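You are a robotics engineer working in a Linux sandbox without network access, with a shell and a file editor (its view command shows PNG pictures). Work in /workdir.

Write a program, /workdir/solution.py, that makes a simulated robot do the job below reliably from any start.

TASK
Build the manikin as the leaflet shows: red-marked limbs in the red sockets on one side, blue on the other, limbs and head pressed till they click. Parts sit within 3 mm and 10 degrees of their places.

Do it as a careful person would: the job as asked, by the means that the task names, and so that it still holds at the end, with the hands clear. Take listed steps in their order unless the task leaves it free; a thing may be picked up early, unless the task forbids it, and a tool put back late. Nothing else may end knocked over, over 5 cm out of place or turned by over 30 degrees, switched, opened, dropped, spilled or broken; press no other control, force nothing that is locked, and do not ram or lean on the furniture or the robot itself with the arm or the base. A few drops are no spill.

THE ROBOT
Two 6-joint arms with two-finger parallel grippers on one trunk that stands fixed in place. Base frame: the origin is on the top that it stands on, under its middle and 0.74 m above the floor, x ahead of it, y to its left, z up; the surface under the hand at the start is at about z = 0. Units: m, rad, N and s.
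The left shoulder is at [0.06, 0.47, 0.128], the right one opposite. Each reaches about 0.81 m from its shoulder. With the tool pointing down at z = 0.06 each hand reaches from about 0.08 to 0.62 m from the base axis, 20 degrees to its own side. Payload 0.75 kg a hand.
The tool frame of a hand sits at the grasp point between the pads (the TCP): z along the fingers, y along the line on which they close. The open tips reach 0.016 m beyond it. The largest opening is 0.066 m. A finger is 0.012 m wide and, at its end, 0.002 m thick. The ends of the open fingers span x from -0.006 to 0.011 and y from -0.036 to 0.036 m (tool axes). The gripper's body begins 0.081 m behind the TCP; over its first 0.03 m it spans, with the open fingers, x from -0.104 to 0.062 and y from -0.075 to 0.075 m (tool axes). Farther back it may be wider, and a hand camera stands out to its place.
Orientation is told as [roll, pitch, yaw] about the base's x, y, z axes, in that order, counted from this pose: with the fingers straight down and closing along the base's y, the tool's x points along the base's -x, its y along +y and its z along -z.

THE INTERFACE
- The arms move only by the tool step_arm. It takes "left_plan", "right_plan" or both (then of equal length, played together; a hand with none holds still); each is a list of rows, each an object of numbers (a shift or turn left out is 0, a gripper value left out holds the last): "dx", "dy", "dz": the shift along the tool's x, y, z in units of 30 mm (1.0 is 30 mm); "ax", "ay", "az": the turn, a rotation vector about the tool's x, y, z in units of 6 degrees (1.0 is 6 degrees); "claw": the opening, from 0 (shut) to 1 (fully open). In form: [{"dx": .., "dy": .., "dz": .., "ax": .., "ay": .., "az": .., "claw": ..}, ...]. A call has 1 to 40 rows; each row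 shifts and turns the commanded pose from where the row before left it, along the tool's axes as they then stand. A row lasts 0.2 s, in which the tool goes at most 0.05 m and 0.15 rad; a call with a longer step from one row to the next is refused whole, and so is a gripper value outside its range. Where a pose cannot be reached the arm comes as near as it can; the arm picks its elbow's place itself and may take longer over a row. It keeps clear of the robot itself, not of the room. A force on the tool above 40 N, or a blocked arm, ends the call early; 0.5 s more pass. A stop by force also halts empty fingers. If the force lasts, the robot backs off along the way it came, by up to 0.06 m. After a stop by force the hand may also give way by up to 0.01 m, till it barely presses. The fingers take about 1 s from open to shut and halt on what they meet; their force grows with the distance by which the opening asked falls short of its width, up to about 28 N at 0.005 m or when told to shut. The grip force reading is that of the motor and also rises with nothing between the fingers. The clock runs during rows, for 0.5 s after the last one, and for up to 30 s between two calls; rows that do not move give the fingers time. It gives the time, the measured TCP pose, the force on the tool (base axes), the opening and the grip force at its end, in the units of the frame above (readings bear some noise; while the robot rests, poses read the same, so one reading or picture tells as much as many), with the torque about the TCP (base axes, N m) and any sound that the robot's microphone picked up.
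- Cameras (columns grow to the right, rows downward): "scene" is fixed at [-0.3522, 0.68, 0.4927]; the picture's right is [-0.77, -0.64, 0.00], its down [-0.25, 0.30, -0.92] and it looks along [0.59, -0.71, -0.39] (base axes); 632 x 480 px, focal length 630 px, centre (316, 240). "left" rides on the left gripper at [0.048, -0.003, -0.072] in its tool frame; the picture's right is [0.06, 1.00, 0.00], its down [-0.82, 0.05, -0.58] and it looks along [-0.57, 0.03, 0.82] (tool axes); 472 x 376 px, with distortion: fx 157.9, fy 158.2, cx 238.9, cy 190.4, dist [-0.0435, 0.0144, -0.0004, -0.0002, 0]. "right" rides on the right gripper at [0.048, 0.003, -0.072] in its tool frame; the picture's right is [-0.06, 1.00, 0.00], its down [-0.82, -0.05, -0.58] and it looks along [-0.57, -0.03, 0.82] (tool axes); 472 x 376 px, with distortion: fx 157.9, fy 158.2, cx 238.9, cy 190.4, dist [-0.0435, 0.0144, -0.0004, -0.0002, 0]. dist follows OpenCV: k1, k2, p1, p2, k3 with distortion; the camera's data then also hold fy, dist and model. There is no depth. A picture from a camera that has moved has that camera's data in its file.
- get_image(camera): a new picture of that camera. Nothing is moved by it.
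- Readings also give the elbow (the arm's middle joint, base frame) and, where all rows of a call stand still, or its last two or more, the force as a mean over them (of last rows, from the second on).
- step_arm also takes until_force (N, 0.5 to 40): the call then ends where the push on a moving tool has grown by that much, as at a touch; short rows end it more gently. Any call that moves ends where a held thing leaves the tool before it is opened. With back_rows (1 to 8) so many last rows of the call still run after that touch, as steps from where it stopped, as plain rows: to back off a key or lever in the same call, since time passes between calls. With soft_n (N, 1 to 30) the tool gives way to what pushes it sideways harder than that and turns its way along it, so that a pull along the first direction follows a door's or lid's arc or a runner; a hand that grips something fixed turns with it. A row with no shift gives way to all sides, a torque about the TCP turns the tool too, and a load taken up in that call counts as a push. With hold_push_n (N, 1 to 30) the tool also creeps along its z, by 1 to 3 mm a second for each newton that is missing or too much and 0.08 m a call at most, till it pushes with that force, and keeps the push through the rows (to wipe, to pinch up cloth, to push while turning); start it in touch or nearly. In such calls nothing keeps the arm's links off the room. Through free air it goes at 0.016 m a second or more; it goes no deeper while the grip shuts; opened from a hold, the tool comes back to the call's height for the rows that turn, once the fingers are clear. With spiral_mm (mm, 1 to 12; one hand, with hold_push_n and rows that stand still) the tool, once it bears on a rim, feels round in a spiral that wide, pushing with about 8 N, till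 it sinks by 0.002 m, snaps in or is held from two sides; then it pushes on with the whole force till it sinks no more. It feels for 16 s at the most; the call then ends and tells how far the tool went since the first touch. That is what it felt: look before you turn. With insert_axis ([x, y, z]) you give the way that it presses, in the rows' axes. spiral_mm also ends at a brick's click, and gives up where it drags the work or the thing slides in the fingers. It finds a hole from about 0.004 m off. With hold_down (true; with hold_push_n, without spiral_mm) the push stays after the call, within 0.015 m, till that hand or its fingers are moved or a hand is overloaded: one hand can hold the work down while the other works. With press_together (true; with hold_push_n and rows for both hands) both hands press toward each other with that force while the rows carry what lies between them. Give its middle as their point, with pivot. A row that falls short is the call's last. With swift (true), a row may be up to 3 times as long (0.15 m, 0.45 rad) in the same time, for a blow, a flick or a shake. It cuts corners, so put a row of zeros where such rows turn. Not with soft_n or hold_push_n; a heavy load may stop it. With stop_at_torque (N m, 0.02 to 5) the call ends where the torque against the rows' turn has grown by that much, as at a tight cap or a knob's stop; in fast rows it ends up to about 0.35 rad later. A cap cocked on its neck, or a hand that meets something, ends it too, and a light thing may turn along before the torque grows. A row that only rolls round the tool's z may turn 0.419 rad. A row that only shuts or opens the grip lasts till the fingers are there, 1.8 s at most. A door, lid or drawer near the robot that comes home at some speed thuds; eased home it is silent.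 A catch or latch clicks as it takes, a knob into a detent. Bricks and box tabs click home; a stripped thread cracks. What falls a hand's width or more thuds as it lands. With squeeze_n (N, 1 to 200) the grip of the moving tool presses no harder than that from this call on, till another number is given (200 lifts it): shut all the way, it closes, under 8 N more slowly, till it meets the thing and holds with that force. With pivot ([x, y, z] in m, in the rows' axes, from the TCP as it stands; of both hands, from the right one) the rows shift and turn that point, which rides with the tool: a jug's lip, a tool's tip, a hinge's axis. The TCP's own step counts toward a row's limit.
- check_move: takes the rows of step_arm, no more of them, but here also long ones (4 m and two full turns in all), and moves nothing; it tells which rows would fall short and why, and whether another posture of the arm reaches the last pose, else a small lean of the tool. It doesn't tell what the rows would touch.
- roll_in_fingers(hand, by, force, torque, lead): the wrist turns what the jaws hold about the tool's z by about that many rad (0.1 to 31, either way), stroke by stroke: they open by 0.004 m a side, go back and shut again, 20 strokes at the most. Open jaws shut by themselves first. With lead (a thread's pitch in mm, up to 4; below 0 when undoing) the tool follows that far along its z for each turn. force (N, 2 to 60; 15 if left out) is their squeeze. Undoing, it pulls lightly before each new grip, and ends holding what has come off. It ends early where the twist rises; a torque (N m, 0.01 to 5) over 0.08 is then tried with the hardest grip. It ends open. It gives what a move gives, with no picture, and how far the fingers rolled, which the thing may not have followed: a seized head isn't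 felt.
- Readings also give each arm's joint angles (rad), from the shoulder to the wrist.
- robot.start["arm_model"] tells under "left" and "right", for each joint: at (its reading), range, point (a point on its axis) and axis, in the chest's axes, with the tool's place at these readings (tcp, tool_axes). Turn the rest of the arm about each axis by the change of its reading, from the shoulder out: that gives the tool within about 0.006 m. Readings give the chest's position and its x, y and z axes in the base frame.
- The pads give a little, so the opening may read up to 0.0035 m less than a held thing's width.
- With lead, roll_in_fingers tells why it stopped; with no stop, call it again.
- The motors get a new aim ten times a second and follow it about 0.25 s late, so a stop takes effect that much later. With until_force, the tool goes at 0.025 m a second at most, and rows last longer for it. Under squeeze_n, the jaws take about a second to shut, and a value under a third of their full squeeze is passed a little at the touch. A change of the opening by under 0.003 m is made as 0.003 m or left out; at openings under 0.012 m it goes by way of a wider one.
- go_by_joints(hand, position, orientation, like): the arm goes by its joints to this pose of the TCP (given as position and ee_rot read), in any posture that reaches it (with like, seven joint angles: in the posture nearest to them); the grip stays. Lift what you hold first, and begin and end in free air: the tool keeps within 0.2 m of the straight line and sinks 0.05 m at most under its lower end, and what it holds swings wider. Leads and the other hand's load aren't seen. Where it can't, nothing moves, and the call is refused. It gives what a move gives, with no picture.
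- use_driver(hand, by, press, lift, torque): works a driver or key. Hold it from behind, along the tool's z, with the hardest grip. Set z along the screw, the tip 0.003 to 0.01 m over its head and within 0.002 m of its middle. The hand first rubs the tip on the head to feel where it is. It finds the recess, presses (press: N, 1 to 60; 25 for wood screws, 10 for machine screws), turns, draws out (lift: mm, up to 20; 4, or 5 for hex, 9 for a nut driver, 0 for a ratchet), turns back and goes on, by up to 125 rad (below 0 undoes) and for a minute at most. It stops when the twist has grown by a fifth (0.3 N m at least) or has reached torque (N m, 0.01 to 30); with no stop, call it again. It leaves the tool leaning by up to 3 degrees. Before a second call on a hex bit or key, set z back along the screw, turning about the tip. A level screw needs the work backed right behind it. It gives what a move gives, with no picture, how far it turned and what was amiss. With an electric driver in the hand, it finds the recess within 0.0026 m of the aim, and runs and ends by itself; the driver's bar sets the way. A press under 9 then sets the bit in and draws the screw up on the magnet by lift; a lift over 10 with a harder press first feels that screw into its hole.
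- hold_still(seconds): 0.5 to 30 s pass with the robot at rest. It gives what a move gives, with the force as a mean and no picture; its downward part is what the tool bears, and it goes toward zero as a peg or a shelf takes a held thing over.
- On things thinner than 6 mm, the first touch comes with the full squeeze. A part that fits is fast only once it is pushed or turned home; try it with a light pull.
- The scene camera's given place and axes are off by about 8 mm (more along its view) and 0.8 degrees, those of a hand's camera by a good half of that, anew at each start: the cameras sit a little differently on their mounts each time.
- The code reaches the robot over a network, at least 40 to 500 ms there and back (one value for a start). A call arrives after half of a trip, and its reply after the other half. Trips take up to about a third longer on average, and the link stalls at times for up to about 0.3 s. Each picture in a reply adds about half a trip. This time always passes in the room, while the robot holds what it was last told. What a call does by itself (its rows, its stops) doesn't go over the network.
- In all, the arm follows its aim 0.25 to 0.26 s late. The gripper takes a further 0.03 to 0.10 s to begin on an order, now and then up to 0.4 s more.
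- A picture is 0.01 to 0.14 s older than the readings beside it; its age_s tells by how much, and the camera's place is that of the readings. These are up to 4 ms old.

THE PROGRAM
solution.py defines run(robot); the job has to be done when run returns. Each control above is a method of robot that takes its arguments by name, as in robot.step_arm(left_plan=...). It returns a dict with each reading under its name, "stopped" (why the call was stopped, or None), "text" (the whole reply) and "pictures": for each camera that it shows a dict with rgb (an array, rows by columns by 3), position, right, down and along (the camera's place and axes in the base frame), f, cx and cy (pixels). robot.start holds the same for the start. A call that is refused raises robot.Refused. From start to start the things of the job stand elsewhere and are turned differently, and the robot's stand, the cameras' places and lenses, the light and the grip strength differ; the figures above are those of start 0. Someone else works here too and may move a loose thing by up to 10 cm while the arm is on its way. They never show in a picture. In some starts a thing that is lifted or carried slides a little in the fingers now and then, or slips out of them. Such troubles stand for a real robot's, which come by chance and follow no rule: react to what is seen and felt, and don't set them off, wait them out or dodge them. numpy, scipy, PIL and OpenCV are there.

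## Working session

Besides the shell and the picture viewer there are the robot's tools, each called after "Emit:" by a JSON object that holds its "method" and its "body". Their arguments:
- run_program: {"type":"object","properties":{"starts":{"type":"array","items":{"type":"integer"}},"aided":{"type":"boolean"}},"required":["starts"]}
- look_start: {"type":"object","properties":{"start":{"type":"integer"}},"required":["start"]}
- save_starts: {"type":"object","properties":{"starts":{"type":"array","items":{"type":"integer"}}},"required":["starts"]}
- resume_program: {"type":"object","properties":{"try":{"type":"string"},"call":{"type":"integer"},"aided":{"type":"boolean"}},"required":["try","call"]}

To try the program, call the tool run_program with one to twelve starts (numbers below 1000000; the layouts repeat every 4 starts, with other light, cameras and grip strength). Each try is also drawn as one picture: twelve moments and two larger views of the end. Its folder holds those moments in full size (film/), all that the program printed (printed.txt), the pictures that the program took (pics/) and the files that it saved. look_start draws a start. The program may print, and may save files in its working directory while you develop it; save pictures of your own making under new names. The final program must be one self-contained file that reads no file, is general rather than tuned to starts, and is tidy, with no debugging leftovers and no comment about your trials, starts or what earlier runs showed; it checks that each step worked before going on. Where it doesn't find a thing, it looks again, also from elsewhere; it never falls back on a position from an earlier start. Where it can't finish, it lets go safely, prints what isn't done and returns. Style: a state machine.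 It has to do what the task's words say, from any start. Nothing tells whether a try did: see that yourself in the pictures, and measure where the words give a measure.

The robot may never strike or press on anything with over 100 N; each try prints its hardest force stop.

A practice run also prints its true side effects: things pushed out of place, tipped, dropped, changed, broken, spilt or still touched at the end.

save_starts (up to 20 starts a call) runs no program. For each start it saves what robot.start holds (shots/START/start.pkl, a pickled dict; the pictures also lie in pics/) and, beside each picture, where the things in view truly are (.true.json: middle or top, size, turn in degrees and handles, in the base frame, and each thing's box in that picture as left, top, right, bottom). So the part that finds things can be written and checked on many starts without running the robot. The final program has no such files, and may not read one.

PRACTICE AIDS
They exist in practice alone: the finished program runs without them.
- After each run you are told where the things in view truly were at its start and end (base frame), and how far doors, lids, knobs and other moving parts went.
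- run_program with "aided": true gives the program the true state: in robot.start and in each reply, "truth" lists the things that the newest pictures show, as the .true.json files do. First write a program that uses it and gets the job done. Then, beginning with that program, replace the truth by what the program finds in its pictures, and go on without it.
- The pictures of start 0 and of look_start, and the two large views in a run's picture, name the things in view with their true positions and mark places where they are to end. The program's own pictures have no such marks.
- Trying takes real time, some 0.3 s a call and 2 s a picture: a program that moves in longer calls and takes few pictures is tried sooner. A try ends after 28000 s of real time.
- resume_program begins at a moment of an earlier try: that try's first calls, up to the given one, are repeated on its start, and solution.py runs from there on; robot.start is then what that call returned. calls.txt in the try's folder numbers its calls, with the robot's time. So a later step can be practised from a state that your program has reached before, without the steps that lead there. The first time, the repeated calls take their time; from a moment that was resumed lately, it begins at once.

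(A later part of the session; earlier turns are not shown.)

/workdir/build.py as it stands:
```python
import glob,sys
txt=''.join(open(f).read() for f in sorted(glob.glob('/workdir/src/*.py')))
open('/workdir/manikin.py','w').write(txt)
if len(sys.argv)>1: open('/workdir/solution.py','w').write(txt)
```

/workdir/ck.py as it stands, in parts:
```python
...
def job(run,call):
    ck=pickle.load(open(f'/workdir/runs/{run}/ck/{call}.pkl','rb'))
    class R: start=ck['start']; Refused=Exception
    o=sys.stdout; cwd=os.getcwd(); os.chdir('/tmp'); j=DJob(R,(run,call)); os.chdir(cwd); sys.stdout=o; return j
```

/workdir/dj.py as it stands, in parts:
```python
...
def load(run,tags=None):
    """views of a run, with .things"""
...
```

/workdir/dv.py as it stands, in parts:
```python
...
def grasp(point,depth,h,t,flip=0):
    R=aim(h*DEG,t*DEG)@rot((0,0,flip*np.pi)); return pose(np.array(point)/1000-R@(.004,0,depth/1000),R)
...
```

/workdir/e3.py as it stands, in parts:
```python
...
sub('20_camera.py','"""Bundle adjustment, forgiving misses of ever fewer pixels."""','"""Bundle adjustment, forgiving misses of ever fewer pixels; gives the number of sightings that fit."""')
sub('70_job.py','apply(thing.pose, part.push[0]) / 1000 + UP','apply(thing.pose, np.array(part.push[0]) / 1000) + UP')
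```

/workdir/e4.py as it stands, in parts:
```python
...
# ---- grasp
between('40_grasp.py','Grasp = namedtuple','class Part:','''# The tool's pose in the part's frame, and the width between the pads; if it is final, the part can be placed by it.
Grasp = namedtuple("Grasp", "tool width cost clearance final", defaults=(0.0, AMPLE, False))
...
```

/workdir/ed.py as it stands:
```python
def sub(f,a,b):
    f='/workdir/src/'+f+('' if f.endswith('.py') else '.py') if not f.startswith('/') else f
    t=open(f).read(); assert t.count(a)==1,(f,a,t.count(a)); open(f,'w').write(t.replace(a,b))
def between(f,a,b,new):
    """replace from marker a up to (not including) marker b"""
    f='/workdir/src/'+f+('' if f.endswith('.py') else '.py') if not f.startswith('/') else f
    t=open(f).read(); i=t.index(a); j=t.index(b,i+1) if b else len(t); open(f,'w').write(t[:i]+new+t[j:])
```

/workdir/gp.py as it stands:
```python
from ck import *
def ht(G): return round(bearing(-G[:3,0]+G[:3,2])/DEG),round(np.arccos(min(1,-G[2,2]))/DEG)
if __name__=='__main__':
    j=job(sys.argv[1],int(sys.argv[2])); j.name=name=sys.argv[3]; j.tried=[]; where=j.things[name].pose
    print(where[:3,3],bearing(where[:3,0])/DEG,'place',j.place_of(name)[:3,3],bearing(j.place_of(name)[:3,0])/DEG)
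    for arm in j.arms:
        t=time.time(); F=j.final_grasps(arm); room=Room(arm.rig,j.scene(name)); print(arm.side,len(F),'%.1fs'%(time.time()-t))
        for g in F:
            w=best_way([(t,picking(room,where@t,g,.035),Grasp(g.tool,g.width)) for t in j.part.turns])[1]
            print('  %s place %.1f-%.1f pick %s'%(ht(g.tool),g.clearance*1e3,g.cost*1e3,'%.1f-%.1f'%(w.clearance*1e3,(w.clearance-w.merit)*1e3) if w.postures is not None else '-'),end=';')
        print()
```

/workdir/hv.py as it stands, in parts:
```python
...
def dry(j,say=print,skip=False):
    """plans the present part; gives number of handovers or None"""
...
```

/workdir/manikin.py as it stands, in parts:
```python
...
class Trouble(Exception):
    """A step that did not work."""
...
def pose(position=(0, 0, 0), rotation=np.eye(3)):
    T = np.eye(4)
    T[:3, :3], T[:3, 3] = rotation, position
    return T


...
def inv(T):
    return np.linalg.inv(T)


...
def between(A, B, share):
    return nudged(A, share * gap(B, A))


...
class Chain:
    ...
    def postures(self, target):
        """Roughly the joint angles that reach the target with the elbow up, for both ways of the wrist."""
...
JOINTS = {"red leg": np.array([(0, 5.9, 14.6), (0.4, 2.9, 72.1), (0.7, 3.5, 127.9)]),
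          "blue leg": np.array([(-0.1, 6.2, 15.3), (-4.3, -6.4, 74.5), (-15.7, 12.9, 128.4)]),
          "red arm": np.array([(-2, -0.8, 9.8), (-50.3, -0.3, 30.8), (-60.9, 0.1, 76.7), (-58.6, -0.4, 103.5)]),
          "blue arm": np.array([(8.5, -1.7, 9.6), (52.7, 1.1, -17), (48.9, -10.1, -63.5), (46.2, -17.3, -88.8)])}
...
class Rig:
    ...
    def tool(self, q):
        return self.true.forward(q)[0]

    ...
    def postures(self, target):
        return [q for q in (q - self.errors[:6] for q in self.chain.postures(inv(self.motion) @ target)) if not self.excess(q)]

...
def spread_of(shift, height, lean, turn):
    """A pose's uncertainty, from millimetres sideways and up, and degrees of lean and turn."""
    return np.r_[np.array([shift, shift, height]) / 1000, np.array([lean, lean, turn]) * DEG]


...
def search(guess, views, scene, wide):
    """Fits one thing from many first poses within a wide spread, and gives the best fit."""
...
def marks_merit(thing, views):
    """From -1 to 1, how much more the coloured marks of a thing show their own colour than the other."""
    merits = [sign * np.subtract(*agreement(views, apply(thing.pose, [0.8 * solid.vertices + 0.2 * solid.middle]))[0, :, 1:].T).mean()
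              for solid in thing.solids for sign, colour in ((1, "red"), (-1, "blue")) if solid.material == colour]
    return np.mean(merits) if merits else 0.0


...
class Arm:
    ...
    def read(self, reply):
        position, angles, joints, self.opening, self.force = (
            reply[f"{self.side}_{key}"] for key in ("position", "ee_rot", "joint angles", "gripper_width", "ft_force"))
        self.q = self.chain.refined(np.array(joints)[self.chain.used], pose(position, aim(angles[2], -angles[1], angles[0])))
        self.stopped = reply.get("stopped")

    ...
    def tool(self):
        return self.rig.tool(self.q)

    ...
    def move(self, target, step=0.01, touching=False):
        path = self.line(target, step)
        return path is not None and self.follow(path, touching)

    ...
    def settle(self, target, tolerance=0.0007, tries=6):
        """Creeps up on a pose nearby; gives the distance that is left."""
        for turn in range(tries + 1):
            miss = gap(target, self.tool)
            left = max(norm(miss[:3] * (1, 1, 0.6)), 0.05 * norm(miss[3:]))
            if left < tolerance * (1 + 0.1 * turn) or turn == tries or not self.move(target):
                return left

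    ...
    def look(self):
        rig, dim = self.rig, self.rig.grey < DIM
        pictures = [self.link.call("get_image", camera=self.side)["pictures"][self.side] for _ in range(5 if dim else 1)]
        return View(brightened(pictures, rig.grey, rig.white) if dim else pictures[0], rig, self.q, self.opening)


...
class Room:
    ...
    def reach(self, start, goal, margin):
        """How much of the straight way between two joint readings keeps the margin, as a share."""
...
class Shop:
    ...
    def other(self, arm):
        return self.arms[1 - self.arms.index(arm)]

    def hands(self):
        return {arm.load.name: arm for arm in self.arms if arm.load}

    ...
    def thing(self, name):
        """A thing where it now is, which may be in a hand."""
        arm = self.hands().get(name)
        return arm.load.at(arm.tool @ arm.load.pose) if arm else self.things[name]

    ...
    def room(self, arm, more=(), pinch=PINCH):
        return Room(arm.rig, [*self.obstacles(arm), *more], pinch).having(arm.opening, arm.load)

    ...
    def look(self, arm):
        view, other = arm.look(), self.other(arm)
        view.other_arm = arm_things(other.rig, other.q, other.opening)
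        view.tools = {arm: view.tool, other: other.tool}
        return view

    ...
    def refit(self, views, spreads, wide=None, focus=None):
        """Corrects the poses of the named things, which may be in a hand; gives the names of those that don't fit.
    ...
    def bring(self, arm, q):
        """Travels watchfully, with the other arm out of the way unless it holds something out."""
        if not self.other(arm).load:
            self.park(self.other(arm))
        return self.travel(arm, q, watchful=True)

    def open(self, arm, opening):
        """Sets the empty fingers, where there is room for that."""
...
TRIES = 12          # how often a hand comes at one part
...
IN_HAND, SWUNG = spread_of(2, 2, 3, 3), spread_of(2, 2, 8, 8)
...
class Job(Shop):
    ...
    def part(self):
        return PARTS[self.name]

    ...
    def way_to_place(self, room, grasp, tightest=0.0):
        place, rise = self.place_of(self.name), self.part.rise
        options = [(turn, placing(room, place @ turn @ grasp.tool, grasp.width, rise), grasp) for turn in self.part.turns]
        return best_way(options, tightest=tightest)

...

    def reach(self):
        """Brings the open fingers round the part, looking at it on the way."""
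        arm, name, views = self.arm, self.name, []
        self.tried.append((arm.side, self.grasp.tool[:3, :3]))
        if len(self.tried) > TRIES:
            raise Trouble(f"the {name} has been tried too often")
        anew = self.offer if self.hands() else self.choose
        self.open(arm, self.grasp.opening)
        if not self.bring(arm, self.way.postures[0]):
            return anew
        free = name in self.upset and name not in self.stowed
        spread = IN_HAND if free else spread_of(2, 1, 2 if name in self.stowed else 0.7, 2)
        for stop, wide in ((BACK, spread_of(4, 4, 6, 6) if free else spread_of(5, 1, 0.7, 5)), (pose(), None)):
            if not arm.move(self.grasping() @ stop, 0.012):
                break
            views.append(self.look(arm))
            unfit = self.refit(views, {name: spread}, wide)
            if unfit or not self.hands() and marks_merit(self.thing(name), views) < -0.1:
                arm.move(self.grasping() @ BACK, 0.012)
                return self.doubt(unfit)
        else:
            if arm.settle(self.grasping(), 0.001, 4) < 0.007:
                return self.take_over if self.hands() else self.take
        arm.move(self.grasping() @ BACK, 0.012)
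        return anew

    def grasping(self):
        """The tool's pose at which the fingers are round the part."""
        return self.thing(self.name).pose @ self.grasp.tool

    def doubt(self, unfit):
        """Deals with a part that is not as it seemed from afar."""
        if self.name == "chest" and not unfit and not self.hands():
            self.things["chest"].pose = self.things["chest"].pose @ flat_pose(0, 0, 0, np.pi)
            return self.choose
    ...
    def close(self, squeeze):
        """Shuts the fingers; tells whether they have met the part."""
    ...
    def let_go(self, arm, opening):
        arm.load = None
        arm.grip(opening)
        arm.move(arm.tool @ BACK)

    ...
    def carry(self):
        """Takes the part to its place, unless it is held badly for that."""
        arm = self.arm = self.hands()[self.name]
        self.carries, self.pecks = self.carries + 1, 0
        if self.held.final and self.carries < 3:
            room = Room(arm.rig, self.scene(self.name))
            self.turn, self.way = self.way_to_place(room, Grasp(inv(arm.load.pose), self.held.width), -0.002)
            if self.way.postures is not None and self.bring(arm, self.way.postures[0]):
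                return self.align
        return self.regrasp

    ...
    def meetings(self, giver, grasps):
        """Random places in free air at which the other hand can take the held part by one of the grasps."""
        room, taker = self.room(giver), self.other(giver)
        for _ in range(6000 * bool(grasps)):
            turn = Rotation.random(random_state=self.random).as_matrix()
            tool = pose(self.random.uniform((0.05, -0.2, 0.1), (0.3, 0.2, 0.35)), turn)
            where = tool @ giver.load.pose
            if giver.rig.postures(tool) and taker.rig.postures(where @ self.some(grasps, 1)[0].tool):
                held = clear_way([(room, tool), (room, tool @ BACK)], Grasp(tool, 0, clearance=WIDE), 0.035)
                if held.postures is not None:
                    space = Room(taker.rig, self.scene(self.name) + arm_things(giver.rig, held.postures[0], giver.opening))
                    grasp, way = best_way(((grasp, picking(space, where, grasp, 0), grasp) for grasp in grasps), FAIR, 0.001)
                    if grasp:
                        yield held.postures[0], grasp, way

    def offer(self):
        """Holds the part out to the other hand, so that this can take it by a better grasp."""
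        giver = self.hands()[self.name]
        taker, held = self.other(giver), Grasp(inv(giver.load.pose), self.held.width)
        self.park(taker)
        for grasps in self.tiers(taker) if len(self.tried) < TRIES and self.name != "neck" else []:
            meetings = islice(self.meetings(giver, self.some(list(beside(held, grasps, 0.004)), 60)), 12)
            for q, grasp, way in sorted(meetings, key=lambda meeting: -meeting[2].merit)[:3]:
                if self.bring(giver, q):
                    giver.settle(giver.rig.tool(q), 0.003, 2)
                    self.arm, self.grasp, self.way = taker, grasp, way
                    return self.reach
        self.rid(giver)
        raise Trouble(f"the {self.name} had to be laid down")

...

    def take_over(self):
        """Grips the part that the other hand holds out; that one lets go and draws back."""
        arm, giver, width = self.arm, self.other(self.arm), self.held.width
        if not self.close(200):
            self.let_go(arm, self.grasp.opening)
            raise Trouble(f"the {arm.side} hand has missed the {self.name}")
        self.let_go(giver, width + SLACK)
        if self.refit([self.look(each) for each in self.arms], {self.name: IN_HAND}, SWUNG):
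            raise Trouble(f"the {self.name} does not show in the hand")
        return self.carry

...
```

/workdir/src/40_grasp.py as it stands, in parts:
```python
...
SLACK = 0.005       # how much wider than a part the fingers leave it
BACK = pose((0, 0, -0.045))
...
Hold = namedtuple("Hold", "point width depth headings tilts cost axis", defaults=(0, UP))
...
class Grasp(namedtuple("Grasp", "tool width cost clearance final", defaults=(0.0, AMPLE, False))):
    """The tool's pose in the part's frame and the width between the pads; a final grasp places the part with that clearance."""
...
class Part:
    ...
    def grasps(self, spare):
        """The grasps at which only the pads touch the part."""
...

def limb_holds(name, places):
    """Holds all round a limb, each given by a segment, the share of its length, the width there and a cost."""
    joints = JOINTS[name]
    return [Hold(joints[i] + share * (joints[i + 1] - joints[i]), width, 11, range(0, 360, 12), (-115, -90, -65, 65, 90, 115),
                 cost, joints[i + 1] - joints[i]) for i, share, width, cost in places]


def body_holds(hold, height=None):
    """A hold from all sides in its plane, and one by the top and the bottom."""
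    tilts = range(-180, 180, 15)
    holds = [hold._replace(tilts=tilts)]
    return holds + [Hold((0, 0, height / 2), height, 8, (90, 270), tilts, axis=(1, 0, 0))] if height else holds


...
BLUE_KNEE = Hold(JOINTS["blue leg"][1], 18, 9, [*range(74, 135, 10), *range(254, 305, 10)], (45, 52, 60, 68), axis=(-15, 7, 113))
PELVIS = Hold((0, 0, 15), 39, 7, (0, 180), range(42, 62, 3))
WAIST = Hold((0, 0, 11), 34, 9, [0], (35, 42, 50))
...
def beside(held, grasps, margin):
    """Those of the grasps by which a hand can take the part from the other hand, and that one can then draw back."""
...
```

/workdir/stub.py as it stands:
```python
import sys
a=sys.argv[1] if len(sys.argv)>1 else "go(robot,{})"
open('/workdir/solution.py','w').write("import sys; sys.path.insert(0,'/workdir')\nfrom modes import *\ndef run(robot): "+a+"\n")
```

```bash
cd /workdir && python - <<'E'
from ed import *
sub('40_grasp.py','''PELVIS = Hold(''','''# A miss at its socket swings the blue arm so that the hand has to stand steeper, for which there must be room.
BLUE_SHOULDER = Hold((8.5, -1.7, 11), 19, 9, range(160, 201, 5), range(40, 71, 10))
PELVIS = Hold(''')
between('40_grasp.py','def limb_holds','def body_holds','''def limb_holds(name, places):
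    """Holds all round a limb, each given by a segment, the share of its length, the width there and a cost.

    Deep holds are surer, but only shallow ones reach a limb that lies on the table.
    """
    joints, segments = JOINTS[name], np.diff(JOINTS[name], axis=0)
    return [Hold(joints[i] + share * segments[i], width, depth, range(0, 360, step), (-115, -90, -65, 65, 90, 115), cost - gain, segments[i])
            for i, share, width, cost in places for depth, step, gain in ((8, 24, 2), (11, 12, 0))]


''')
between('70_job.py','    def reach(self):','    def grasping','''    def reach(self):
        """Brings the open fingers round the part, looking at it on the way; a hand that holds it out looks, too."""
        arm, name, views, giver = self.arm, self.name, [], self.hands().get(self.name)
        self.tried.append((arm.side, self.grasp.tool[:3, :3]))
        if len(self.tried) > TRIES:
            raise Trouble(f"the {name} has been tried too often")
        anew, outside = self.offer if giver else self.choose, self.grasping() @ BACK
        self.open(arm, self.grasp.opening)
        if not self.bring(arm, self.way.postures[0]):
            return anew
        free = name in self.upset and name not in self.stowed
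        spread = IN_HAND if free else spread_of(2, 1, 2 if name in self.stowed else 0.7, 2)
        widest = SWUNG if giver else spread_of(4, 4, 6, 6) if free else spread_of(5, 1, 0.7, 5)
        for stop, wide in ((BACK, widest), (pose(), None)):
            if not arm.move(self.grasping() @ stop, 0.012):
                break
            views += [self.look(each) for each in self.arms if each in (arm, giver)]
            unfit = self.refit(views, {name: spread}, wide)
            if unfit or not giver and marks_merit(self.thing(name), views) < -0.1:
                arm.move(outside, 0.012)
                return self.doubt(unfit)
            if giver and not any(beside(self.as_held(giver), [self.grasp], -0.001)):
                break
        else:
            if arm.settle(self.grasping(), 0.001, 7) < 0.007:
                return self.take_over if giver else self.take
        arm.move(outside, 0.012)
        return anew

    def as_held(self, arm):
        """The grasp by which a hand has been measured to hold the part."""
        return Grasp(inv(arm.load.pose), self.held.width)

''')
sub('70_job.py','self.way_to_place(room, Grasp(inv(arm.load.pose), self.held.width), -0.002)','self.way_to_place(room, self.as_held(arm), -0.002)')
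sub('70_job.py','taker, held = self.other(giver), Grasp(inv(giver.load.pose), self.held.width)','taker, held = self.other(giver), self.as_held(giver)')
between('70_job.py','    def take_over(self):','        if self.refit([self.look(each) for each in self.arms], {self.name: IN_HAND}','''    def take_over(self):
        """Grips the part that the other hand holds out; that one lets go and draws back, unless the grip has missed."""
        arm, giver, width = self.arm, self.other(self.arm), self.held.width
        if self.close(200):
            self.let_go(giver, width + SLACK)
        else:
            print(f"Trouble: the {arm.side} hand has missed the {self.name}")
            self.let_go(arm, self.grasp.opening)
''')
sub('70_job.py','''        """Random places in free air at which the other hand can take the held part by one of the grasps."""''','''        """Random places in free air at which the other hand can take the held part by one of the grasps; low ones merit more."""''')
sub('70_job.py','yield held.postures[0], grasp, way','yield held.postures[0], grasp, way._replace(merit=way.merit - 0.01 * tool[2, 3])')
E
python build.py; awk 'length>140' manikin.py | head; cat hv.py | head -30; grep -n "^AMPLE\|^WIDE\|AMPLE =\|FOUND =" src/*
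```

```text
    return [Hold(joints[i] + share * segments[i], width, depth, range(0, 360, step), (-115, -90, -65, 65, 90, 115), cost - gain, segments[i])
# planning-only dry run of pick / offer / carry
from gp import *
def teleport(j):
    def travel(arm,q,watchful=False):
        room=j.room(arm); t=time.time(); c=room.route(room.porch(arm.q),room.porch(q))
        if c is None: print('     NO ROUTE',arm.side,'%.0fs'%(time.time()-t)); return False
        arm.q=q; return True
    j.travel=travel
    for a in j.arms:
        a.settle=lambda *x,**k:0; a.move=lambda *x,**k:True
        a.grip=lambda o,a=a,**k:setattr(a,'opening',min(o,.066))
def dry(j,say=print,skip=False):
    """plans the present part; gives number of handovers or None"""
    teleport(j); t=time.time(); passes=0
    for a in j.arms: a.q=a.rig.postures(outlook(a.rig,*ASIDE))[0]
    try:
        if skip:
            T=j.tiers; j.tiers=lambda a:islice(T(a),1,None); j.choose(); j.tiers=T
        else: j.choose()
        while passes<7:
            a=j.arm; g=j.grasp; j.tried.append((a.side,g.tool[:3,:3]))
            say('   %s %s %s at %s %s c%.1f m%.1f %.0fs'%(j.name,a.side,'final' if g.final else 'spare',f1(1000*g.tool[:3,3]),ht(g.tool),j.way.clearance*1e3,j.way.merit*1e3,time.time()-t),f1(1000*j.thing(j.name).pose[:3,3]))
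            a.opening=min(g.opening,.066); 
            if not j.bring(a,j.way.postures[0]):
                (j.offer if j.hands() else j.choose)(); continue
            o=j.other(a); a.q=j.way.postures[3]; a.load=j.things[j.name].at(inv(g.tool)); a.opening=g.width-.002; j.held=g; j.carries=0; j.loosen()
            if o.load: o.load=None; o.opening+=.007; o.q=o.rig.solve(o.tool@BACK,o.q)
            if j.carry()==j.align:
                j.things[j.name].pose=j.place_of(j.name)@j.turn; j.built.append(j.name); j.checked.append(j.name); j.tried=[]; a.load=None; return passes
            passes+=1; nx=j.regrasp()()
src/27_find.py:7:FOUND = 0.2     # how well a thing has to fit to count as found
src/35_plan.py:8:WIDE = 0.04     # clearances are not told beyond this
src/35_plan.py:10:AMPLE = 0.01    # room enough for fingers that are placed with care
```

```bash
cd /workdir && python - <<'E'
from ed import *
between('40_grasp.py','    joints, segments = JOINTS[name]','def body_holds','''    joints, segments, tilts = JOINTS[name], np.diff(JOINTS[name], axis=0), (-115, -90, -65, 65, 90, 115)
    return [Hold(joints[i] + share * segments[i], width, depth, range(0, 360, step), tilts, cost - gain, segments[i])
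            for i, share, width, cost in places for depth, step, gain in ((8, 24, 2), (11, 12, 0))]


''')
E
python build.py; awk 'length>140' manikin.py | head; cat > bt3.py <<'E'
from ck import *
from hv import dry
import re
for run,name,skip in(('059_start321','red arm',False),('059_start374','blue arm',False),('059_start374','blue arm',True),('059_start379','blue leg',True)):
    txt=open(f'runs/{run}/out.txt').read()
    m=re.search(r'#(\d+) reach %s.*'%name,txt); j=job(run,int(m.group(1))); j.tried=[]
    import hv
    T=hv.teleport
    def tp(j):
        T(j); t=j.travel; j.travel=lambda a,q,watchful=False,**k:t(a,q)
    hv.teleport=tp; print(run,name,dry(j,skip=skip)); hv.teleport=T
E
export OMP_NUM_THREADS=1; timeout 570 python bt3.py 2>&1 | tail -30
```

```text
                                                      ~~~~~~^^^^^^^^^^^^^^^^^^^^^^^^^^^^^^^^
  File "/workdir/manikin.py", line 1899, in tiers
    yield every_turn(self.final_grasps(arm))
                     ~~~~~~~~~~~~~~~~~^^^^^
  File "/workdir/manikin.py", line 1890, in final_grasps
    ways = [(grasp, self.way_to_place(room, grasp)[1]) for grasp in self.part.grasps(False)]
                    ~~~~~~~~~~~~~~~~~^^^^^^^^^^^^^
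  File "/workdir/manikin.py", line 1884, in way_to_place
    options = [(turn, placing(room, place @ turn @ grasp.tool, grasp.width, rise), grasp) for turn in self.part.turns]
                      ~~~~~~~^^^^^^^^^^^^^^^^^^^^^^^^^^^^^^^^^^^^^^^^^^^^^^^^^^^^
  File "/workdir/manikin.py", line 1507, in placing
    + [(around, between(tool, tool @ BACK, share)) for share in (0, 0.5, 1)])
                ~~~~~~~^^^^^^^^^^^^^^^^^^^^^^^^^^
  File "/workdir/manikin.py", line 79, in between
    return nudged(A, share * gap(B, A))
                             ~~~^^^^^^
  File "/workdir/manikin.py", line 75, in gap
    return np.r_[A[:3, 3] - B[:3, 3], rotvec(A[:3, :3] @ B[:3, :3].T)]
                                      ~~~~~~^^^^^^^^^^^^^^^^^^^^^^^^^
  File "/workdir/manikin.py", line 43, in rotvec
    return Rotation.from_matrix(matrix).as_rotvec()
           ~~~~~~~~~~~~~~~~~~~~^^^^^^^^
  File "scipy/spatial/transform/_rotation.pyx", line 1140, in scipy.spatial.transform._rotation.Rotation.from_matrix
    t, result_t = _commonType(a)
                  ~~~~~~~~~~~^^^
    if isComplexType(type_):
       ~~~~~~~~~~~~~^^^^^^^
RecursionError: maximum recursion depth exceeded
```

```bash
cd /workdir && sed -i "s/j.tiers=lambda a:islice(T(a),1,None);/j.tiers=lambda a:islice(T(a),int(sys._getframe(1).f_code.co_name=='choose'),None);/" hv.py && export OMP_NUM_THREADS=1; timeout 570 python bt3.py 2>&1 | tail -30 | cut -c1-150
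```

```text
   red arm left spare at [-22.  2.7 26.4] (-37, 33) c10.0 m12.0 17s [299. 327.5 106.5]
   red arm right spare at [-63.  -4.4 96. ] (47, 63) c10.0 m8.3 24s [207.6 81.7 142.6]
   red arm left final at [-11.4  0.9 13.4] (-10, 100) c2.7 m0.2 26s [218. -49.7 89.4]
059_start321 red arm 2
   blue arm right final at [11.2 -1.9 20.5] (175, 40) c3.5 m3.3 1s [208.9 -272.5 105.3]
059_start374 blue arm 0
   blue arm right spare at [37.6 0.7 2.5] (2, 7) c10.0 m12.0 11s [208.9 -272.5 105.3]
   blue arm left spare at [54.1  4.7 -38. ] (-109, 79) c10.0 m9.3 17s [117.3 47.5 249. ]
   blue arm right final at [11.2 -1.9 20.5] (175, 40) c3.5 m0.4 21s [207.3 156.2 216.7]
059_start374 blue arm 2
   blue leg right spare at [-6.4  0.6 114.3] (-112, 43) c10.0 m11.9 15s [275.7 -158.2  21.1]
   blue leg left final at [-9.6 -11.2 81.2] (54, 70) c5.9 m-0.5 16s [231.5 -138.9  97.6]
059_start379 blue leg 1
```

```bash
cd /workdir && python stub.py "go(robot,{s:'hand' for s in (114,374,108,104,105,113,103,115)})" && cp -r src src_062
```

```text
(no output)
```

Emit:
{"method": "run_program", "body": {"starts": [114,374,108,104,105,113,103,115], "aided": true}}

```text
start 114: the program ran to its end; ended at 2062 s after 1066 calls; force stops 0; side effects: none; picture: runs/062_start114/film.png
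truly, at the start (base frame, m): manikin stand middle [0.24, -0.018, 0.149], turned -97.0 degrees; manikin pelvis middle [0.111, -0.026, 0.016], turned -107.0 degrees; manikin waist ball middle [0.105, 0.062, 0.009], turned -103.0 degrees; manikin chest middle [0.016, 0.186, 0.029], turned -102.0 degrees; manikin neck middle [0.025, -0.164, 0.008], turned -94.0 degrees; straight manikin leg middle [0.206, 0.203, 0.084], turned -107.0 degrees; bent manikin leg middle [0.232, -0.179, 0.084], turned -103.0 degrees; raised manikin arm middle [0.242, 0.313, 0.15], turned -107.0 degrees; hanging manikin arm middle [0.197, -0.297, 0.07], turned -103.0 degrees; manikin head middle [0.032, -0.23, 0.02], turned -91.0 degrees; limb holder middle [0.222, 0.245, 0.053], turned -107.0 degrees; limb holder middle [0.218, -0.235, 0.053], turned -103.0 degrees; leaflet middle [0.443, 0.067, 0.133], turned -92.0 degrees
truly, at the end (base frame, m): manikin stand middle [0.24, -0.018, 0.149], turned -97.0 degrees; manikin pelvis middle [0.24, -0.018, 0.177], turned -100.0 degrees; manikin waist ball middle [0.24, -0.018, 0.202], turned -55.0 degrees; manikin chest middle [0.24, -0.018, 0.24], turned -97.0 degrees; manikin neck middle [0.24, -0.018, 0.277], turned 110.0 degrees; straight manikin leg middle [0.236, 0.002, 0.084], turned -96.0 degrees; bent manikin leg middle [0.227, -0.042, 0.084], turned -97.0 degrees; raised manikin arm middle [0.248, 0.043, 0.3], turned -98.0 degrees; hanging manikin arm middle [0.228, -0.076, 0.22], turned -95.0 degrees; manikin head middle [0.239, -0.017, 0.304], turned 23.0 degrees; limb holder middle [0.222, 0.246, 0.053], turned -107.0 degrees; limb holder middle [0.218, -0.235, 0.053], turned -104.0 degrees

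start 374: the program ran to its end; ended at 1887 s after 942 calls; force stops 0; side effects: none; picture: runs/062_start374/film.png
truly, at the start (base frame, m): manikin stand middle [0.24, -0.018, 0.149], turned -97.0 degrees; manikin pelvis middle [0.111, -0.026, 0.016], turned -107.0 degrees; manikin waist ball middle [0.105, 0.062, 0.009], turned -103.0 degrees; manikin chest middle [0.016, 0.186, 0.029], turned -102.0 degrees; manikin neck middle [0.025, -0.164, 0.008], turned -94.0 degrees; straight manikin leg middle [0.206, 0.203, 0.084], turned -107.0 degrees; bent manikin leg middle [0.232, -0.179, 0.084], turned -103.0 degrees; raised manikin arm middle [0.242, 0.313, 0.15], turned -107.0 degrees; hanging manikin arm middle [0.197, -0.297, 0.07], turned -103.0 degrees; manikin head middle [0.032, -0.23, 0.02], turned -91.0 degrees; limb holder middle [0.218, -0.235, 0.053], turned -103.0 degrees; limb holder middle [0.222, 0.245, 0.053], turned -107.0 degrees; leaflet middle [0.443, 0.067, 0.133], turned -92.0 degrees
truly, at the end (base frame, m): manikin stand middle [0.24, -0.018, 0.149], turned -97.0 degrees; manikin pelvis middle [0.241, -0.018, 0.177], turned -96.0 degrees; manikin waist ball middle [0.24, -0.018, 0.202], turned -49.0 degrees; manikin chest middle [0.24, -0.018, 0.24], turned -97.0 degrees; manikin neck middle [0.24, -0.018, 0.277], turned 84.0 degrees; straight manikin leg middle [0.237, 0.002, 0.084], turned -97.0 degrees; bent manikin leg middle [0.227, -0.042, 0.084], turned -98.0 degrees; raised manikin arm middle [0.247, 0.044, 0.3], turned -96.0 degrees; hanging manikin arm middle [0.227, -0.076, 0.22], turned -98.0 degrees; manikin head middle [0.24, -0.018, 0.304], turned 112.0 degrees; limb holder middle [0.225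, 0.254, 0.053], turned -110.0 degrees; limb holder middle [0.218, -0.236, 0.053], turned -104.0 degrees

start 108: the program ran to its end; ended at 2523 s after 1126 calls; force stops 0; side effects: none; picture: runs/062_start108/film.png
truly, at the start (base frame, m): manikin stand middle [0.22, 0.08, 0.149], turned -89.0 degrees; manikin pelvis middle [0.131, -0.045, 0.016], turned -117.0 degrees; manikin waist ball middle [0.079, 0.071, 0.009], turned -81.0 degrees; manikin chest middle [0.04, 0.226, 0.029], turned -58.0 degrees; manikin neck middle [0.156, -0.145, 0.008], turned -112.0 degrees; straight manikin leg middle [0.27, 0.218, 0.084], turned -85.0 degrees; bent manikin leg middle [0.244, -0.094, 0.084], turned -91.0 degrees; raised manikin arm middle [0.261, 0.333, 0.15], turned -85.0 degrees; hanging manikin arm middle [0.235, -0.216, 0.07], turned -91.0 degrees; manikin head middle [0.047, -0.185, 0.02], turned -123.0 degrees; leaflet middle [0.485, 0.155, 0.133], turned -88.0 degrees; limb holder middle [0.242, -0.151, 0.053], turned -91.0 degrees; limb holder middle [0.268, 0.263, 0.053], turned -85.0 degrees
truly, at the end (base frame, m): manikin stand middle [0.22, 0.08, 0.149], turned -89.0 degrees; manikin pelvis middle [0.22, 0.08, 0.177], turned -89.0 degrees; manikin waist ball middle [0.22, 0.08, 0.202], turned -41.0 degrees; manikin chest middle [0.22, 0.08, 0.24], turned -88.0 degrees; manikin neck middle [0.22, 0.08, 0.277], turned -78.0 degrees; straight manikin leg middle [0.214, 0.099, 0.084], turned -89.0 degrees; bent manikin leg middle [0.21, 0.054, 0.084], turned -88.0 degrees; raised manikin arm middle [0.219, 0.141, 0.3], turned -89.0 degrees; hanging manikin arm middle [0.216, 0.02, 0.22], turned -89.0 degrees; manikin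 head middle [0.22, 0.081, 0.304], turned 82.0 degrees; limb holder middle [0.267, 0.27, 0.053], turned -89.0 degrees; leaflet middle [0.485, 0.155, 0.133], turned -88.0 degrees

start 104: the program ran to its end; ended at 2042 s after 991 calls; force stops 0; side effects: none; picture: runs/062_start104/film.png
truly, at the start (base frame, m): manikin stand middle [0.22, 0.08, 0.149], turned -89.0 degrees; manikin pelvis middle [0.131, -0.045, 0.016], turned -117.0 degrees; manikin waist ball middle [0.079, 0.071, 0.009], turned -81.0 degrees; manikin chest middle [0.04, 0.226, 0.029], turned -58.0 degrees; manikin neck middle [0.156, -0.145, 0.008], turned -112.0 degrees; straight manikin leg middle [0.27, 0.218, 0.084], turned -85.0 degrees; bent manikin leg middle [0.244, -0.094, 0.084], turned -91.0 degrees; raised manikin arm middle [0.261, 0.333, 0.15], turned -85.0 degrees; hanging manikin arm middle [0.235, -0.216, 0.07], turned -91.0 degrees; manikin head middle [0.047, -0.185, 0.02], turned -123.0 degrees; limb holder middle [0.242, -0.151, 0.053], turned -91.0 degrees; leaflet middle [0.485, 0.155, 0.133], turned -88.0 degrees; limb holder middle [0.268, 0.263, 0.053], turned -85.0 degrees
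truly, at the end (base frame, m): manikin stand middle [0.221, 0.08, 0.149], turned -90.0 degrees; manikin pelvis middle [0.221, 0.08, 0.177], turned -92.0 degrees; manikin waist ball middle [0.221, 0.079, 0.202], turned -30.0 degrees; manikin chest middle [0.221, 0.079, 0.24], turned -90.0 degrees; manikin neck middle [0.221, 0.079, 0.277], turned -162.0 degrees; straight manikin leg middle [0.214, 0.098, 0.084], turned -90.0 degrees; bent manikin leg middle [0.21, 0.054, 0.084], turned -89.0 degrees; raised manikin arm middle [0.222, 0.141, 0.3], turned -92.0 degrees; hanging manikin arm middle [0.216, 0.02, 0.22], turned -87.0 degrees; manikin head middle [0.221, 0.079, 0.304], turned 87.0 degrees; limb holder middle [0.268, 0.263, 0.053], turned -84.0 degrees; ink pad middle [0.065, -0.72, 0.147], turned -90.0 degrees; leaflet middle [0.485, 0.155, 0.133], turned -88.0 degrees

start 105: the program ran to its end; ended at 1647 s after 1045 calls; force stops 0; side effects: none; picture: runs/062_start105/film.png
truly, at the start (base frame, m): manikin stand middle [0.299, 0.053, 0.149], turned -72.0 degrees; manikin pelvis middle [0.15, 0.027, 0.016], turned -83.0 degrees; manikin waist ball middle [0.071, 0.064, 0.009], turned -104.0 degrees; manikin chest middle [0.039, 0.165, 0.029], turned -53.0 degrees; manikin neck middle [0.131, -0.047, 0.008], turned -103.0 degrees; straight manikin leg middle [0.332, 0.247, 0.084], turned -69.0 degrees; bent manikin leg middle [0.338, -0.088, 0.084], turned -121.0 degrees; raised manikin arm middle [0.293, 0.356, 0.15], turned -69.0 degrees; hanging manikin arm middle [0.267, -0.188, 0.07], turned -121.0 degrees; manikin head middle [0.048, -0.128, 0.02], turned -117.0 degrees; leaflet middle [0.532, 0.031, 0.133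], turned -88.0 degrees; limb holder middle [0.306, -0.135, 0.053], turned -121.0 degrees; limb holder middle [0.318, 0.29, 0.053], turned -69.0 degrees
truly, at the end (base frame, m): manikin stand middle [0.299, 0.052, 0.149], turned -73.0 degrees; manikin pelvis middle [0.299, 0.052, 0.177], turned -73.0 degrees; manikin waist ball middle [0.299, 0.052, 0.202], turned 4.0 degrees; manikin chest middle [0.299, 0.052, 0.24], turned -73.0 degrees; manikin neck middle [0.299, 0.052, 0.277], turned 36.0 degrees; straight manikin leg middle [0.288, 0.069, 0.084], turned -74.0 degrees; bent manikin leg middle [0.297, 0.025, 0.084], turned -72.0 degrees; raised manikin arm middle [0.281, 0.112, 0.3], turned -72.0 degrees; hanging manikin arm middle [0.312, -0.006, 0.22], turned -71.0 degrees; manikin head middle [0.3, 0.052, 0.304], turned 98.0 degrees; limb holder middle [0.318, 0.29, 0.053], turned -69.0 degrees; ink pad middle [0.065, -0.72, 0.147], turned -90.0 degrees

start 113: the program ran to its end; ended at 2729 s after 1471 calls; force stops 0; side effects: none; picture: runs/062_start113/film.png
truly, at the start (base frame, m): manikin stand middle [0.299, 0.053, 0.149], turned -72.0 degrees; manikin pelvis middle [0.15, 0.027, 0.016], turned -83.0 degrees; manikin waist ball middle [0.071, 0.064, 0.009], turned -104.0 degrees; manikin chest middle [0.039, 0.165, 0.029], turned -53.0 degrees; manikin neck middle [0.131, -0.047, 0.008], turned -103.0 degrees; straight manikin leg middle [0.332, 0.247, 0.084], turned -69.0 degrees; bent manikin leg middle [0.338, -0.088, 0.084], turned -121.0 degrees; raised manikin arm middle [0.293, 0.356, 0.15], turned -69.0 degrees; hanging manikin arm middle [0.267, -0.188, 0.07], turned -121.0 degrees; limb holder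 middle [0.306, -0.135, 0.053], turned -121.0 degrees; leaflet middle [0.532, 0.031, 0.133], turned -88.0 degrees; limb holder middle [0.318, 0.29, 0.053], turned -69.0 degrees
truly, at the end (base frame, m): manikin stand middle [0.299, 0.052, 0.149], turned -72.0 degrees; manikin pelvis middle [0.299, 0.052, 0.177], turned -72.0 degrees; manikin waist ball middle [0.299, 0.052, 0.202], turned 19.0 degrees; manikin chest middle [0.299, 0.053, 0.24], turned -74.0 degrees; manikin neck middle [0.299, 0.052, 0.277], turned -12.0 degrees; straight manikin leg middle [0.287, 0.069, 0.084], turned -74.0 degrees; bent manikin leg middle [0.297, 0.025, 0.084], turned -73.0 degrees; raised manikin arm middle [0.281, 0.112, 0.3], turned -72.0 degrees; hanging manikin arm middle [0.31, -0.006, 0.22], turned -72.0 degrees; manikin head middle [0.299, 0.053, 0.305], turned 98.0 degrees; limb holder middle [0.319, 0.291, 0.053], turned -68.0 degrees; ink pad middle [0.065, -0.72, 0.147], turned -90.0 degrees

start 103: the program ran to its end; ended at 2343 s after 1263 calls; force stops 0; side effects: none; picture: runs/062_start103/film.png
truly, at the start (base frame, m): manikin stand middle [0.282, 0.024, 0.149], turned -93.0 degrees; manikin pelvis middle [0.166, -0.008, 0.016], turned -77.0 degrees; manikin waist ball middle [0.108, 0.078, 0.009], turned -115.0 degrees; manikin chest middle [0.154, 0.269, 0.029], turned -79.0 degrees; manikin neck middle [0.164, -0.104, 0.008], turned -115.0 degrees; straight manikin leg middle [0.316, 0.171, 0.084], turned -56.0 degrees; bent manikin leg middle [0.287, -0.147, 0.084], turned -114.0 degrees; raised manikin arm middle [0.254, 0.268, 0.15], turned -56.0 degrees; hanging manikin arm middle [0.231, -0.256, 0.07], turned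 -114.0 degrees; manikin head middle [0.152, -0.272, 0.02], turned -74.0 degrees; leaflet middle [0.509, 0.065, 0.133], turned -87.0 degrees; limb holder middle [0.293, 0.209, 0.053], turned -56.0 degrees; limb holder middle [0.262, -0.198, 0.053], turned -114.0 degrees
truly, at the end (base frame, m): manikin stand middle [0.282, 0.023, 0.149], turned -93.0 degrees; manikin pelvis middle [0.282, 0.023, 0.177], turned -89.0 degrees; manikin waist ball middle [0.282, 0.023, 0.202], turned -41.0 degrees; manikin chest middle [0.282, 0.023, 0.24], turned -93.0 degrees; manikin neck middle [0.282, 0.023, 0.277], turned -168.0 degrees; straight manikin leg middle [0.277, 0.042, 0.084], turned -92.0 degrees; bent manikin leg middle [0.27, -0.002, 0.084], turned -95.0 degrees; raised manikin arm middle [0.284, 0.085, 0.3], turned -91.0 degrees; hanging manikin arm middle [0.273, -0.036, 0.22], turned -93.0 degrees; manikin head middle [0.282, 0.023, 0.304], turned 42.0 degrees; ink pad middle [0.065, -0.72, 0.147], turned -90.0 degrees; limb holder middle [0.293, 0.209, 0.053], turned -57.0 degrees; limb holder middle [0.264, -0.196, 0.053], turned -113.0 degrees

start 115: the program ran to its end; ended at 2782 s after 1238 calls; force stops 0; side effects: none; picture: runs/062_start115/film.png
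truly, at the start (base frame, m): manikin stand middle [0.282, 0.024, 0.149], turned -93.0 degrees; manikin pelvis middle [0.166, -0.008, 0.016], turned -77.0 degrees; manikin waist ball middle [0.108, 0.078, 0.009], turned -115.0 degrees; manikin chest middle [0.154, 0.269, 0.029], turned -79.0 degrees; manikin neck middle [0.164, -0.104, 0.008], turned -115.0 degrees; straight manikin leg middle [0.316, 0.171, 0.084], turned -56.0 degrees; bent manikin leg middle [0.287, -0.147, 0.084], turned -114.0 degrees; raised manikin arm middle [0.254, 0.268, 0.15], turned -56.0 degrees; hanging manikin arm middle [0.231, -0.256, 0.07], turned -114.0 degrees; manikin head middle [0.152, -0.272, 0.02], turned -74.0 degrees; leaflet middle [0.509, 0.065, 0.133], turned -87.0 degrees; limb holder middle [0.293, 0.209, 0.053], turned -56.0 degrees; limb holder middle [0.262, -0.198, 0.053], turned -114.0 degrees
truly, at the end (base frame, m): manikin stand middle [0.281, 0.023, 0.149], turned -92.0 degrees; manikin pelvis middle [0.281, 0.023, 0.177], turned -92.0 degrees; manikin waist ball middle [0.282, 0.022, 0.202], turned -63.0 degrees; manikin chest middle [0.281, 0.023, 0.24], turned -90.0 degrees; manikin neck middle [0.281, 0.023, 0.277], turned -96.0 degrees; straight manikin leg middle [0.276, 0.042, 0.084], turned -93.0 degrees; bent manikin leg middle [0.27, -0.003, 0.084], turned -93.0 degrees; raised manikin arm middle [0.281, 0.084, 0.3], turned -91.0 degrees; hanging manikin arm middle [0.274, -0.036, 0.22], turned -93.0 degrees; manikin head middle [0.281, 0.022, 0.305], turned 45.0 degrees; ink pad middle [0.065, -0.72, 0.147], turned -90.0 degrees; limb holder middle [0.293, 0.209, 0.053], turned -57.0 degrees; limb holder middle [0.264, -0.198, 0.053], turned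 -114.0 degrees
```

```bash
cd /workdir; for d in runs/062*; do echo "== $d handovers $(grep -c ' take_over .* real' $d/out.txt) offers $(grep -c ' offer .* real' $d/out.txt)"; grep -h "Trouble\|TROUBLE\|CRASH\|MOVED" $d/out.txt | cut -c1-150; grep " reach .*\(arm\|leg\)" $d/out.txt | awk '{printf "%s%s:%s%s ", substr($3,1,1),substr($4,1,1),substr($8,1,1),substr($9,1,1)} END{print ""}'; done
```

```text
== runs/062_start103 handovers 6 offers 6
TROUBLE #876 take red arm the red arm has not come away in the fingers
Trouble: the red arm has not come away in the fingers
!!MOVED #1155 red arm [0.293, 0.084, 0.3] -99.0 0 -> [0.281, 0.085, 0.3] -89.0 0
!!MOVED #1155 blue arm [0.265, -0.034, 0.22] -101.0 0 -> [0.275, -0.036, 0.22] -91.0 0
rl:ls rl:rs rl:lf bl:rs bl:lf ba:ls ba:rf ra:rs ra:ls ra:rs ra:lf 
== runs/062_start104 handovers 6 offers 7
!!MOVED #913 red arm [0.216, 0.141, 0.3] -87.0 0 -> [0.222, 0.141, 0.3] -92.0 0
!!MOVED #913 blue arm [0.222, 0.02, 0.22] -82.0 0 -> [0.216, 0.02, 0.22] -87.0 0
rl:rs rl:lf rl:lf bl:ls bl:rf ba:rs ba:ls ba:rf ra:ls ra:rs ra:lf 
== runs/062_start105 handovers 5 offers 5
TROUBLE #808 carry blue arm the blue holder has been moved
Trouble: the blue holder has been moved
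rl:ls rl:rf bl:rs bl:lf ba:ls ba:rf ra:ls ra:rs ra:lf 
== runs/062_start108 handovers 6 offers 7
TROUBLE #193 reach blue leg the red holder has been moved
Trouble: the red holder has been moved
TROUBLE #301 reach pelvis the left arm finds no way aside
Trouble: the left arm finds no way aside
!!MOVED #838 red holder [0.268, 0.263, 0.053] -84.0 0 -> [0.266, 0.271, 0.058] -87.0 4
!!MOVED #839 red holder [0.266, 0.271, 0.058] -87.0 4 -> [0.267, 0.27, 0.053] -89.0 0
!!MOVED #1050 red arm [0.221, 0.142, 0.299] -92.0 0 -> [0.217, 0.141, 0.3] -88.0 0
!!MOVED #1050 blue arm [0.213, 0.02, 0.22] -91.0 0 -> [0.217, 0.02, 0.22] -88.0 0
rl:rs rl:lf bl:ls bl:rf rb:hh bl:rf rp:fn ba:rs ba:ls ba:rf ra:ls ra:rs ra:lf 
== runs/062_start113 handovers 9 offers 9
TROUBLE #1110 reach red arm the red holder has been moved
Trouble: the red holder has been moved
!!MOVED #1325 red arm [0.286, 0.113, 0.3] -77.0 0 -> [0.276, 0.11, 0.3] -67.0 0
!!MOVED #1325 blue arm [0.305, -0.007, 0.22] -77.0 0 -> [0.315, -0.005, 0.22] -67.0 0
rl:ls rl:rf rl:ls rl:rf rl:ls rl:rf bl:rs bl:lf ba:ls ba:rf ra:ls rr:hh ra:ls ra:rs ra:lf 
== runs/062_start114 handovers 6 offers 6
rl:rs rl:lf bl:rs bl:lf ba:rs ba:ls ba:rf ra:ls ra:rs ra:lf 
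== runs/062_start115 handovers 5 offers 5
!!MOVED #620 neck [0.164, -0.104, 0.008] -115.0 0 -> [0.187, -0.149, 0.008] -115.0 0
TROUBLE #623 reach neck the neck does not stand as it seemed to
Trouble: the neck does not stand as it seemed to
!!MOVED #1127 red arm [0.29, 0.084, 0.3] -99.0 0 -> [0.281, 0.084, 0.3] -91.0 0
!!MOVED #1127 blue arm [0.266, -0.035, 0.22] -101.0 0 -> [0.274, -0.036, 0.22] -92.0 0
rl:ls rl:rs rl:lf bl:rs bl:lf ba:ls ba:rf ra:rs ra:lf 
== runs/062_start374 handovers 6 offers 7
!!MOVED #768 red holder [0.222, 0.245, 0.053] -107.0 0 -> [0.224, 0.254, 0.058] -109.0 5
!!MOVED #770 red holder [0.224, 0.254, 0.058] -110.0 5 -> [0.225, 0.254, 0.053] -110.0 0
!!MOVED #911 red arm [0.251, 0.043, 0.3] -99.0 0 -> [0.247, 0.044, 0.3] -96.0 0
rl:rs rl:lf bl:rs bl:lf ba:rs ba:ls ba:rf ba:rf ra:ls ra:rs ra:lf 
```

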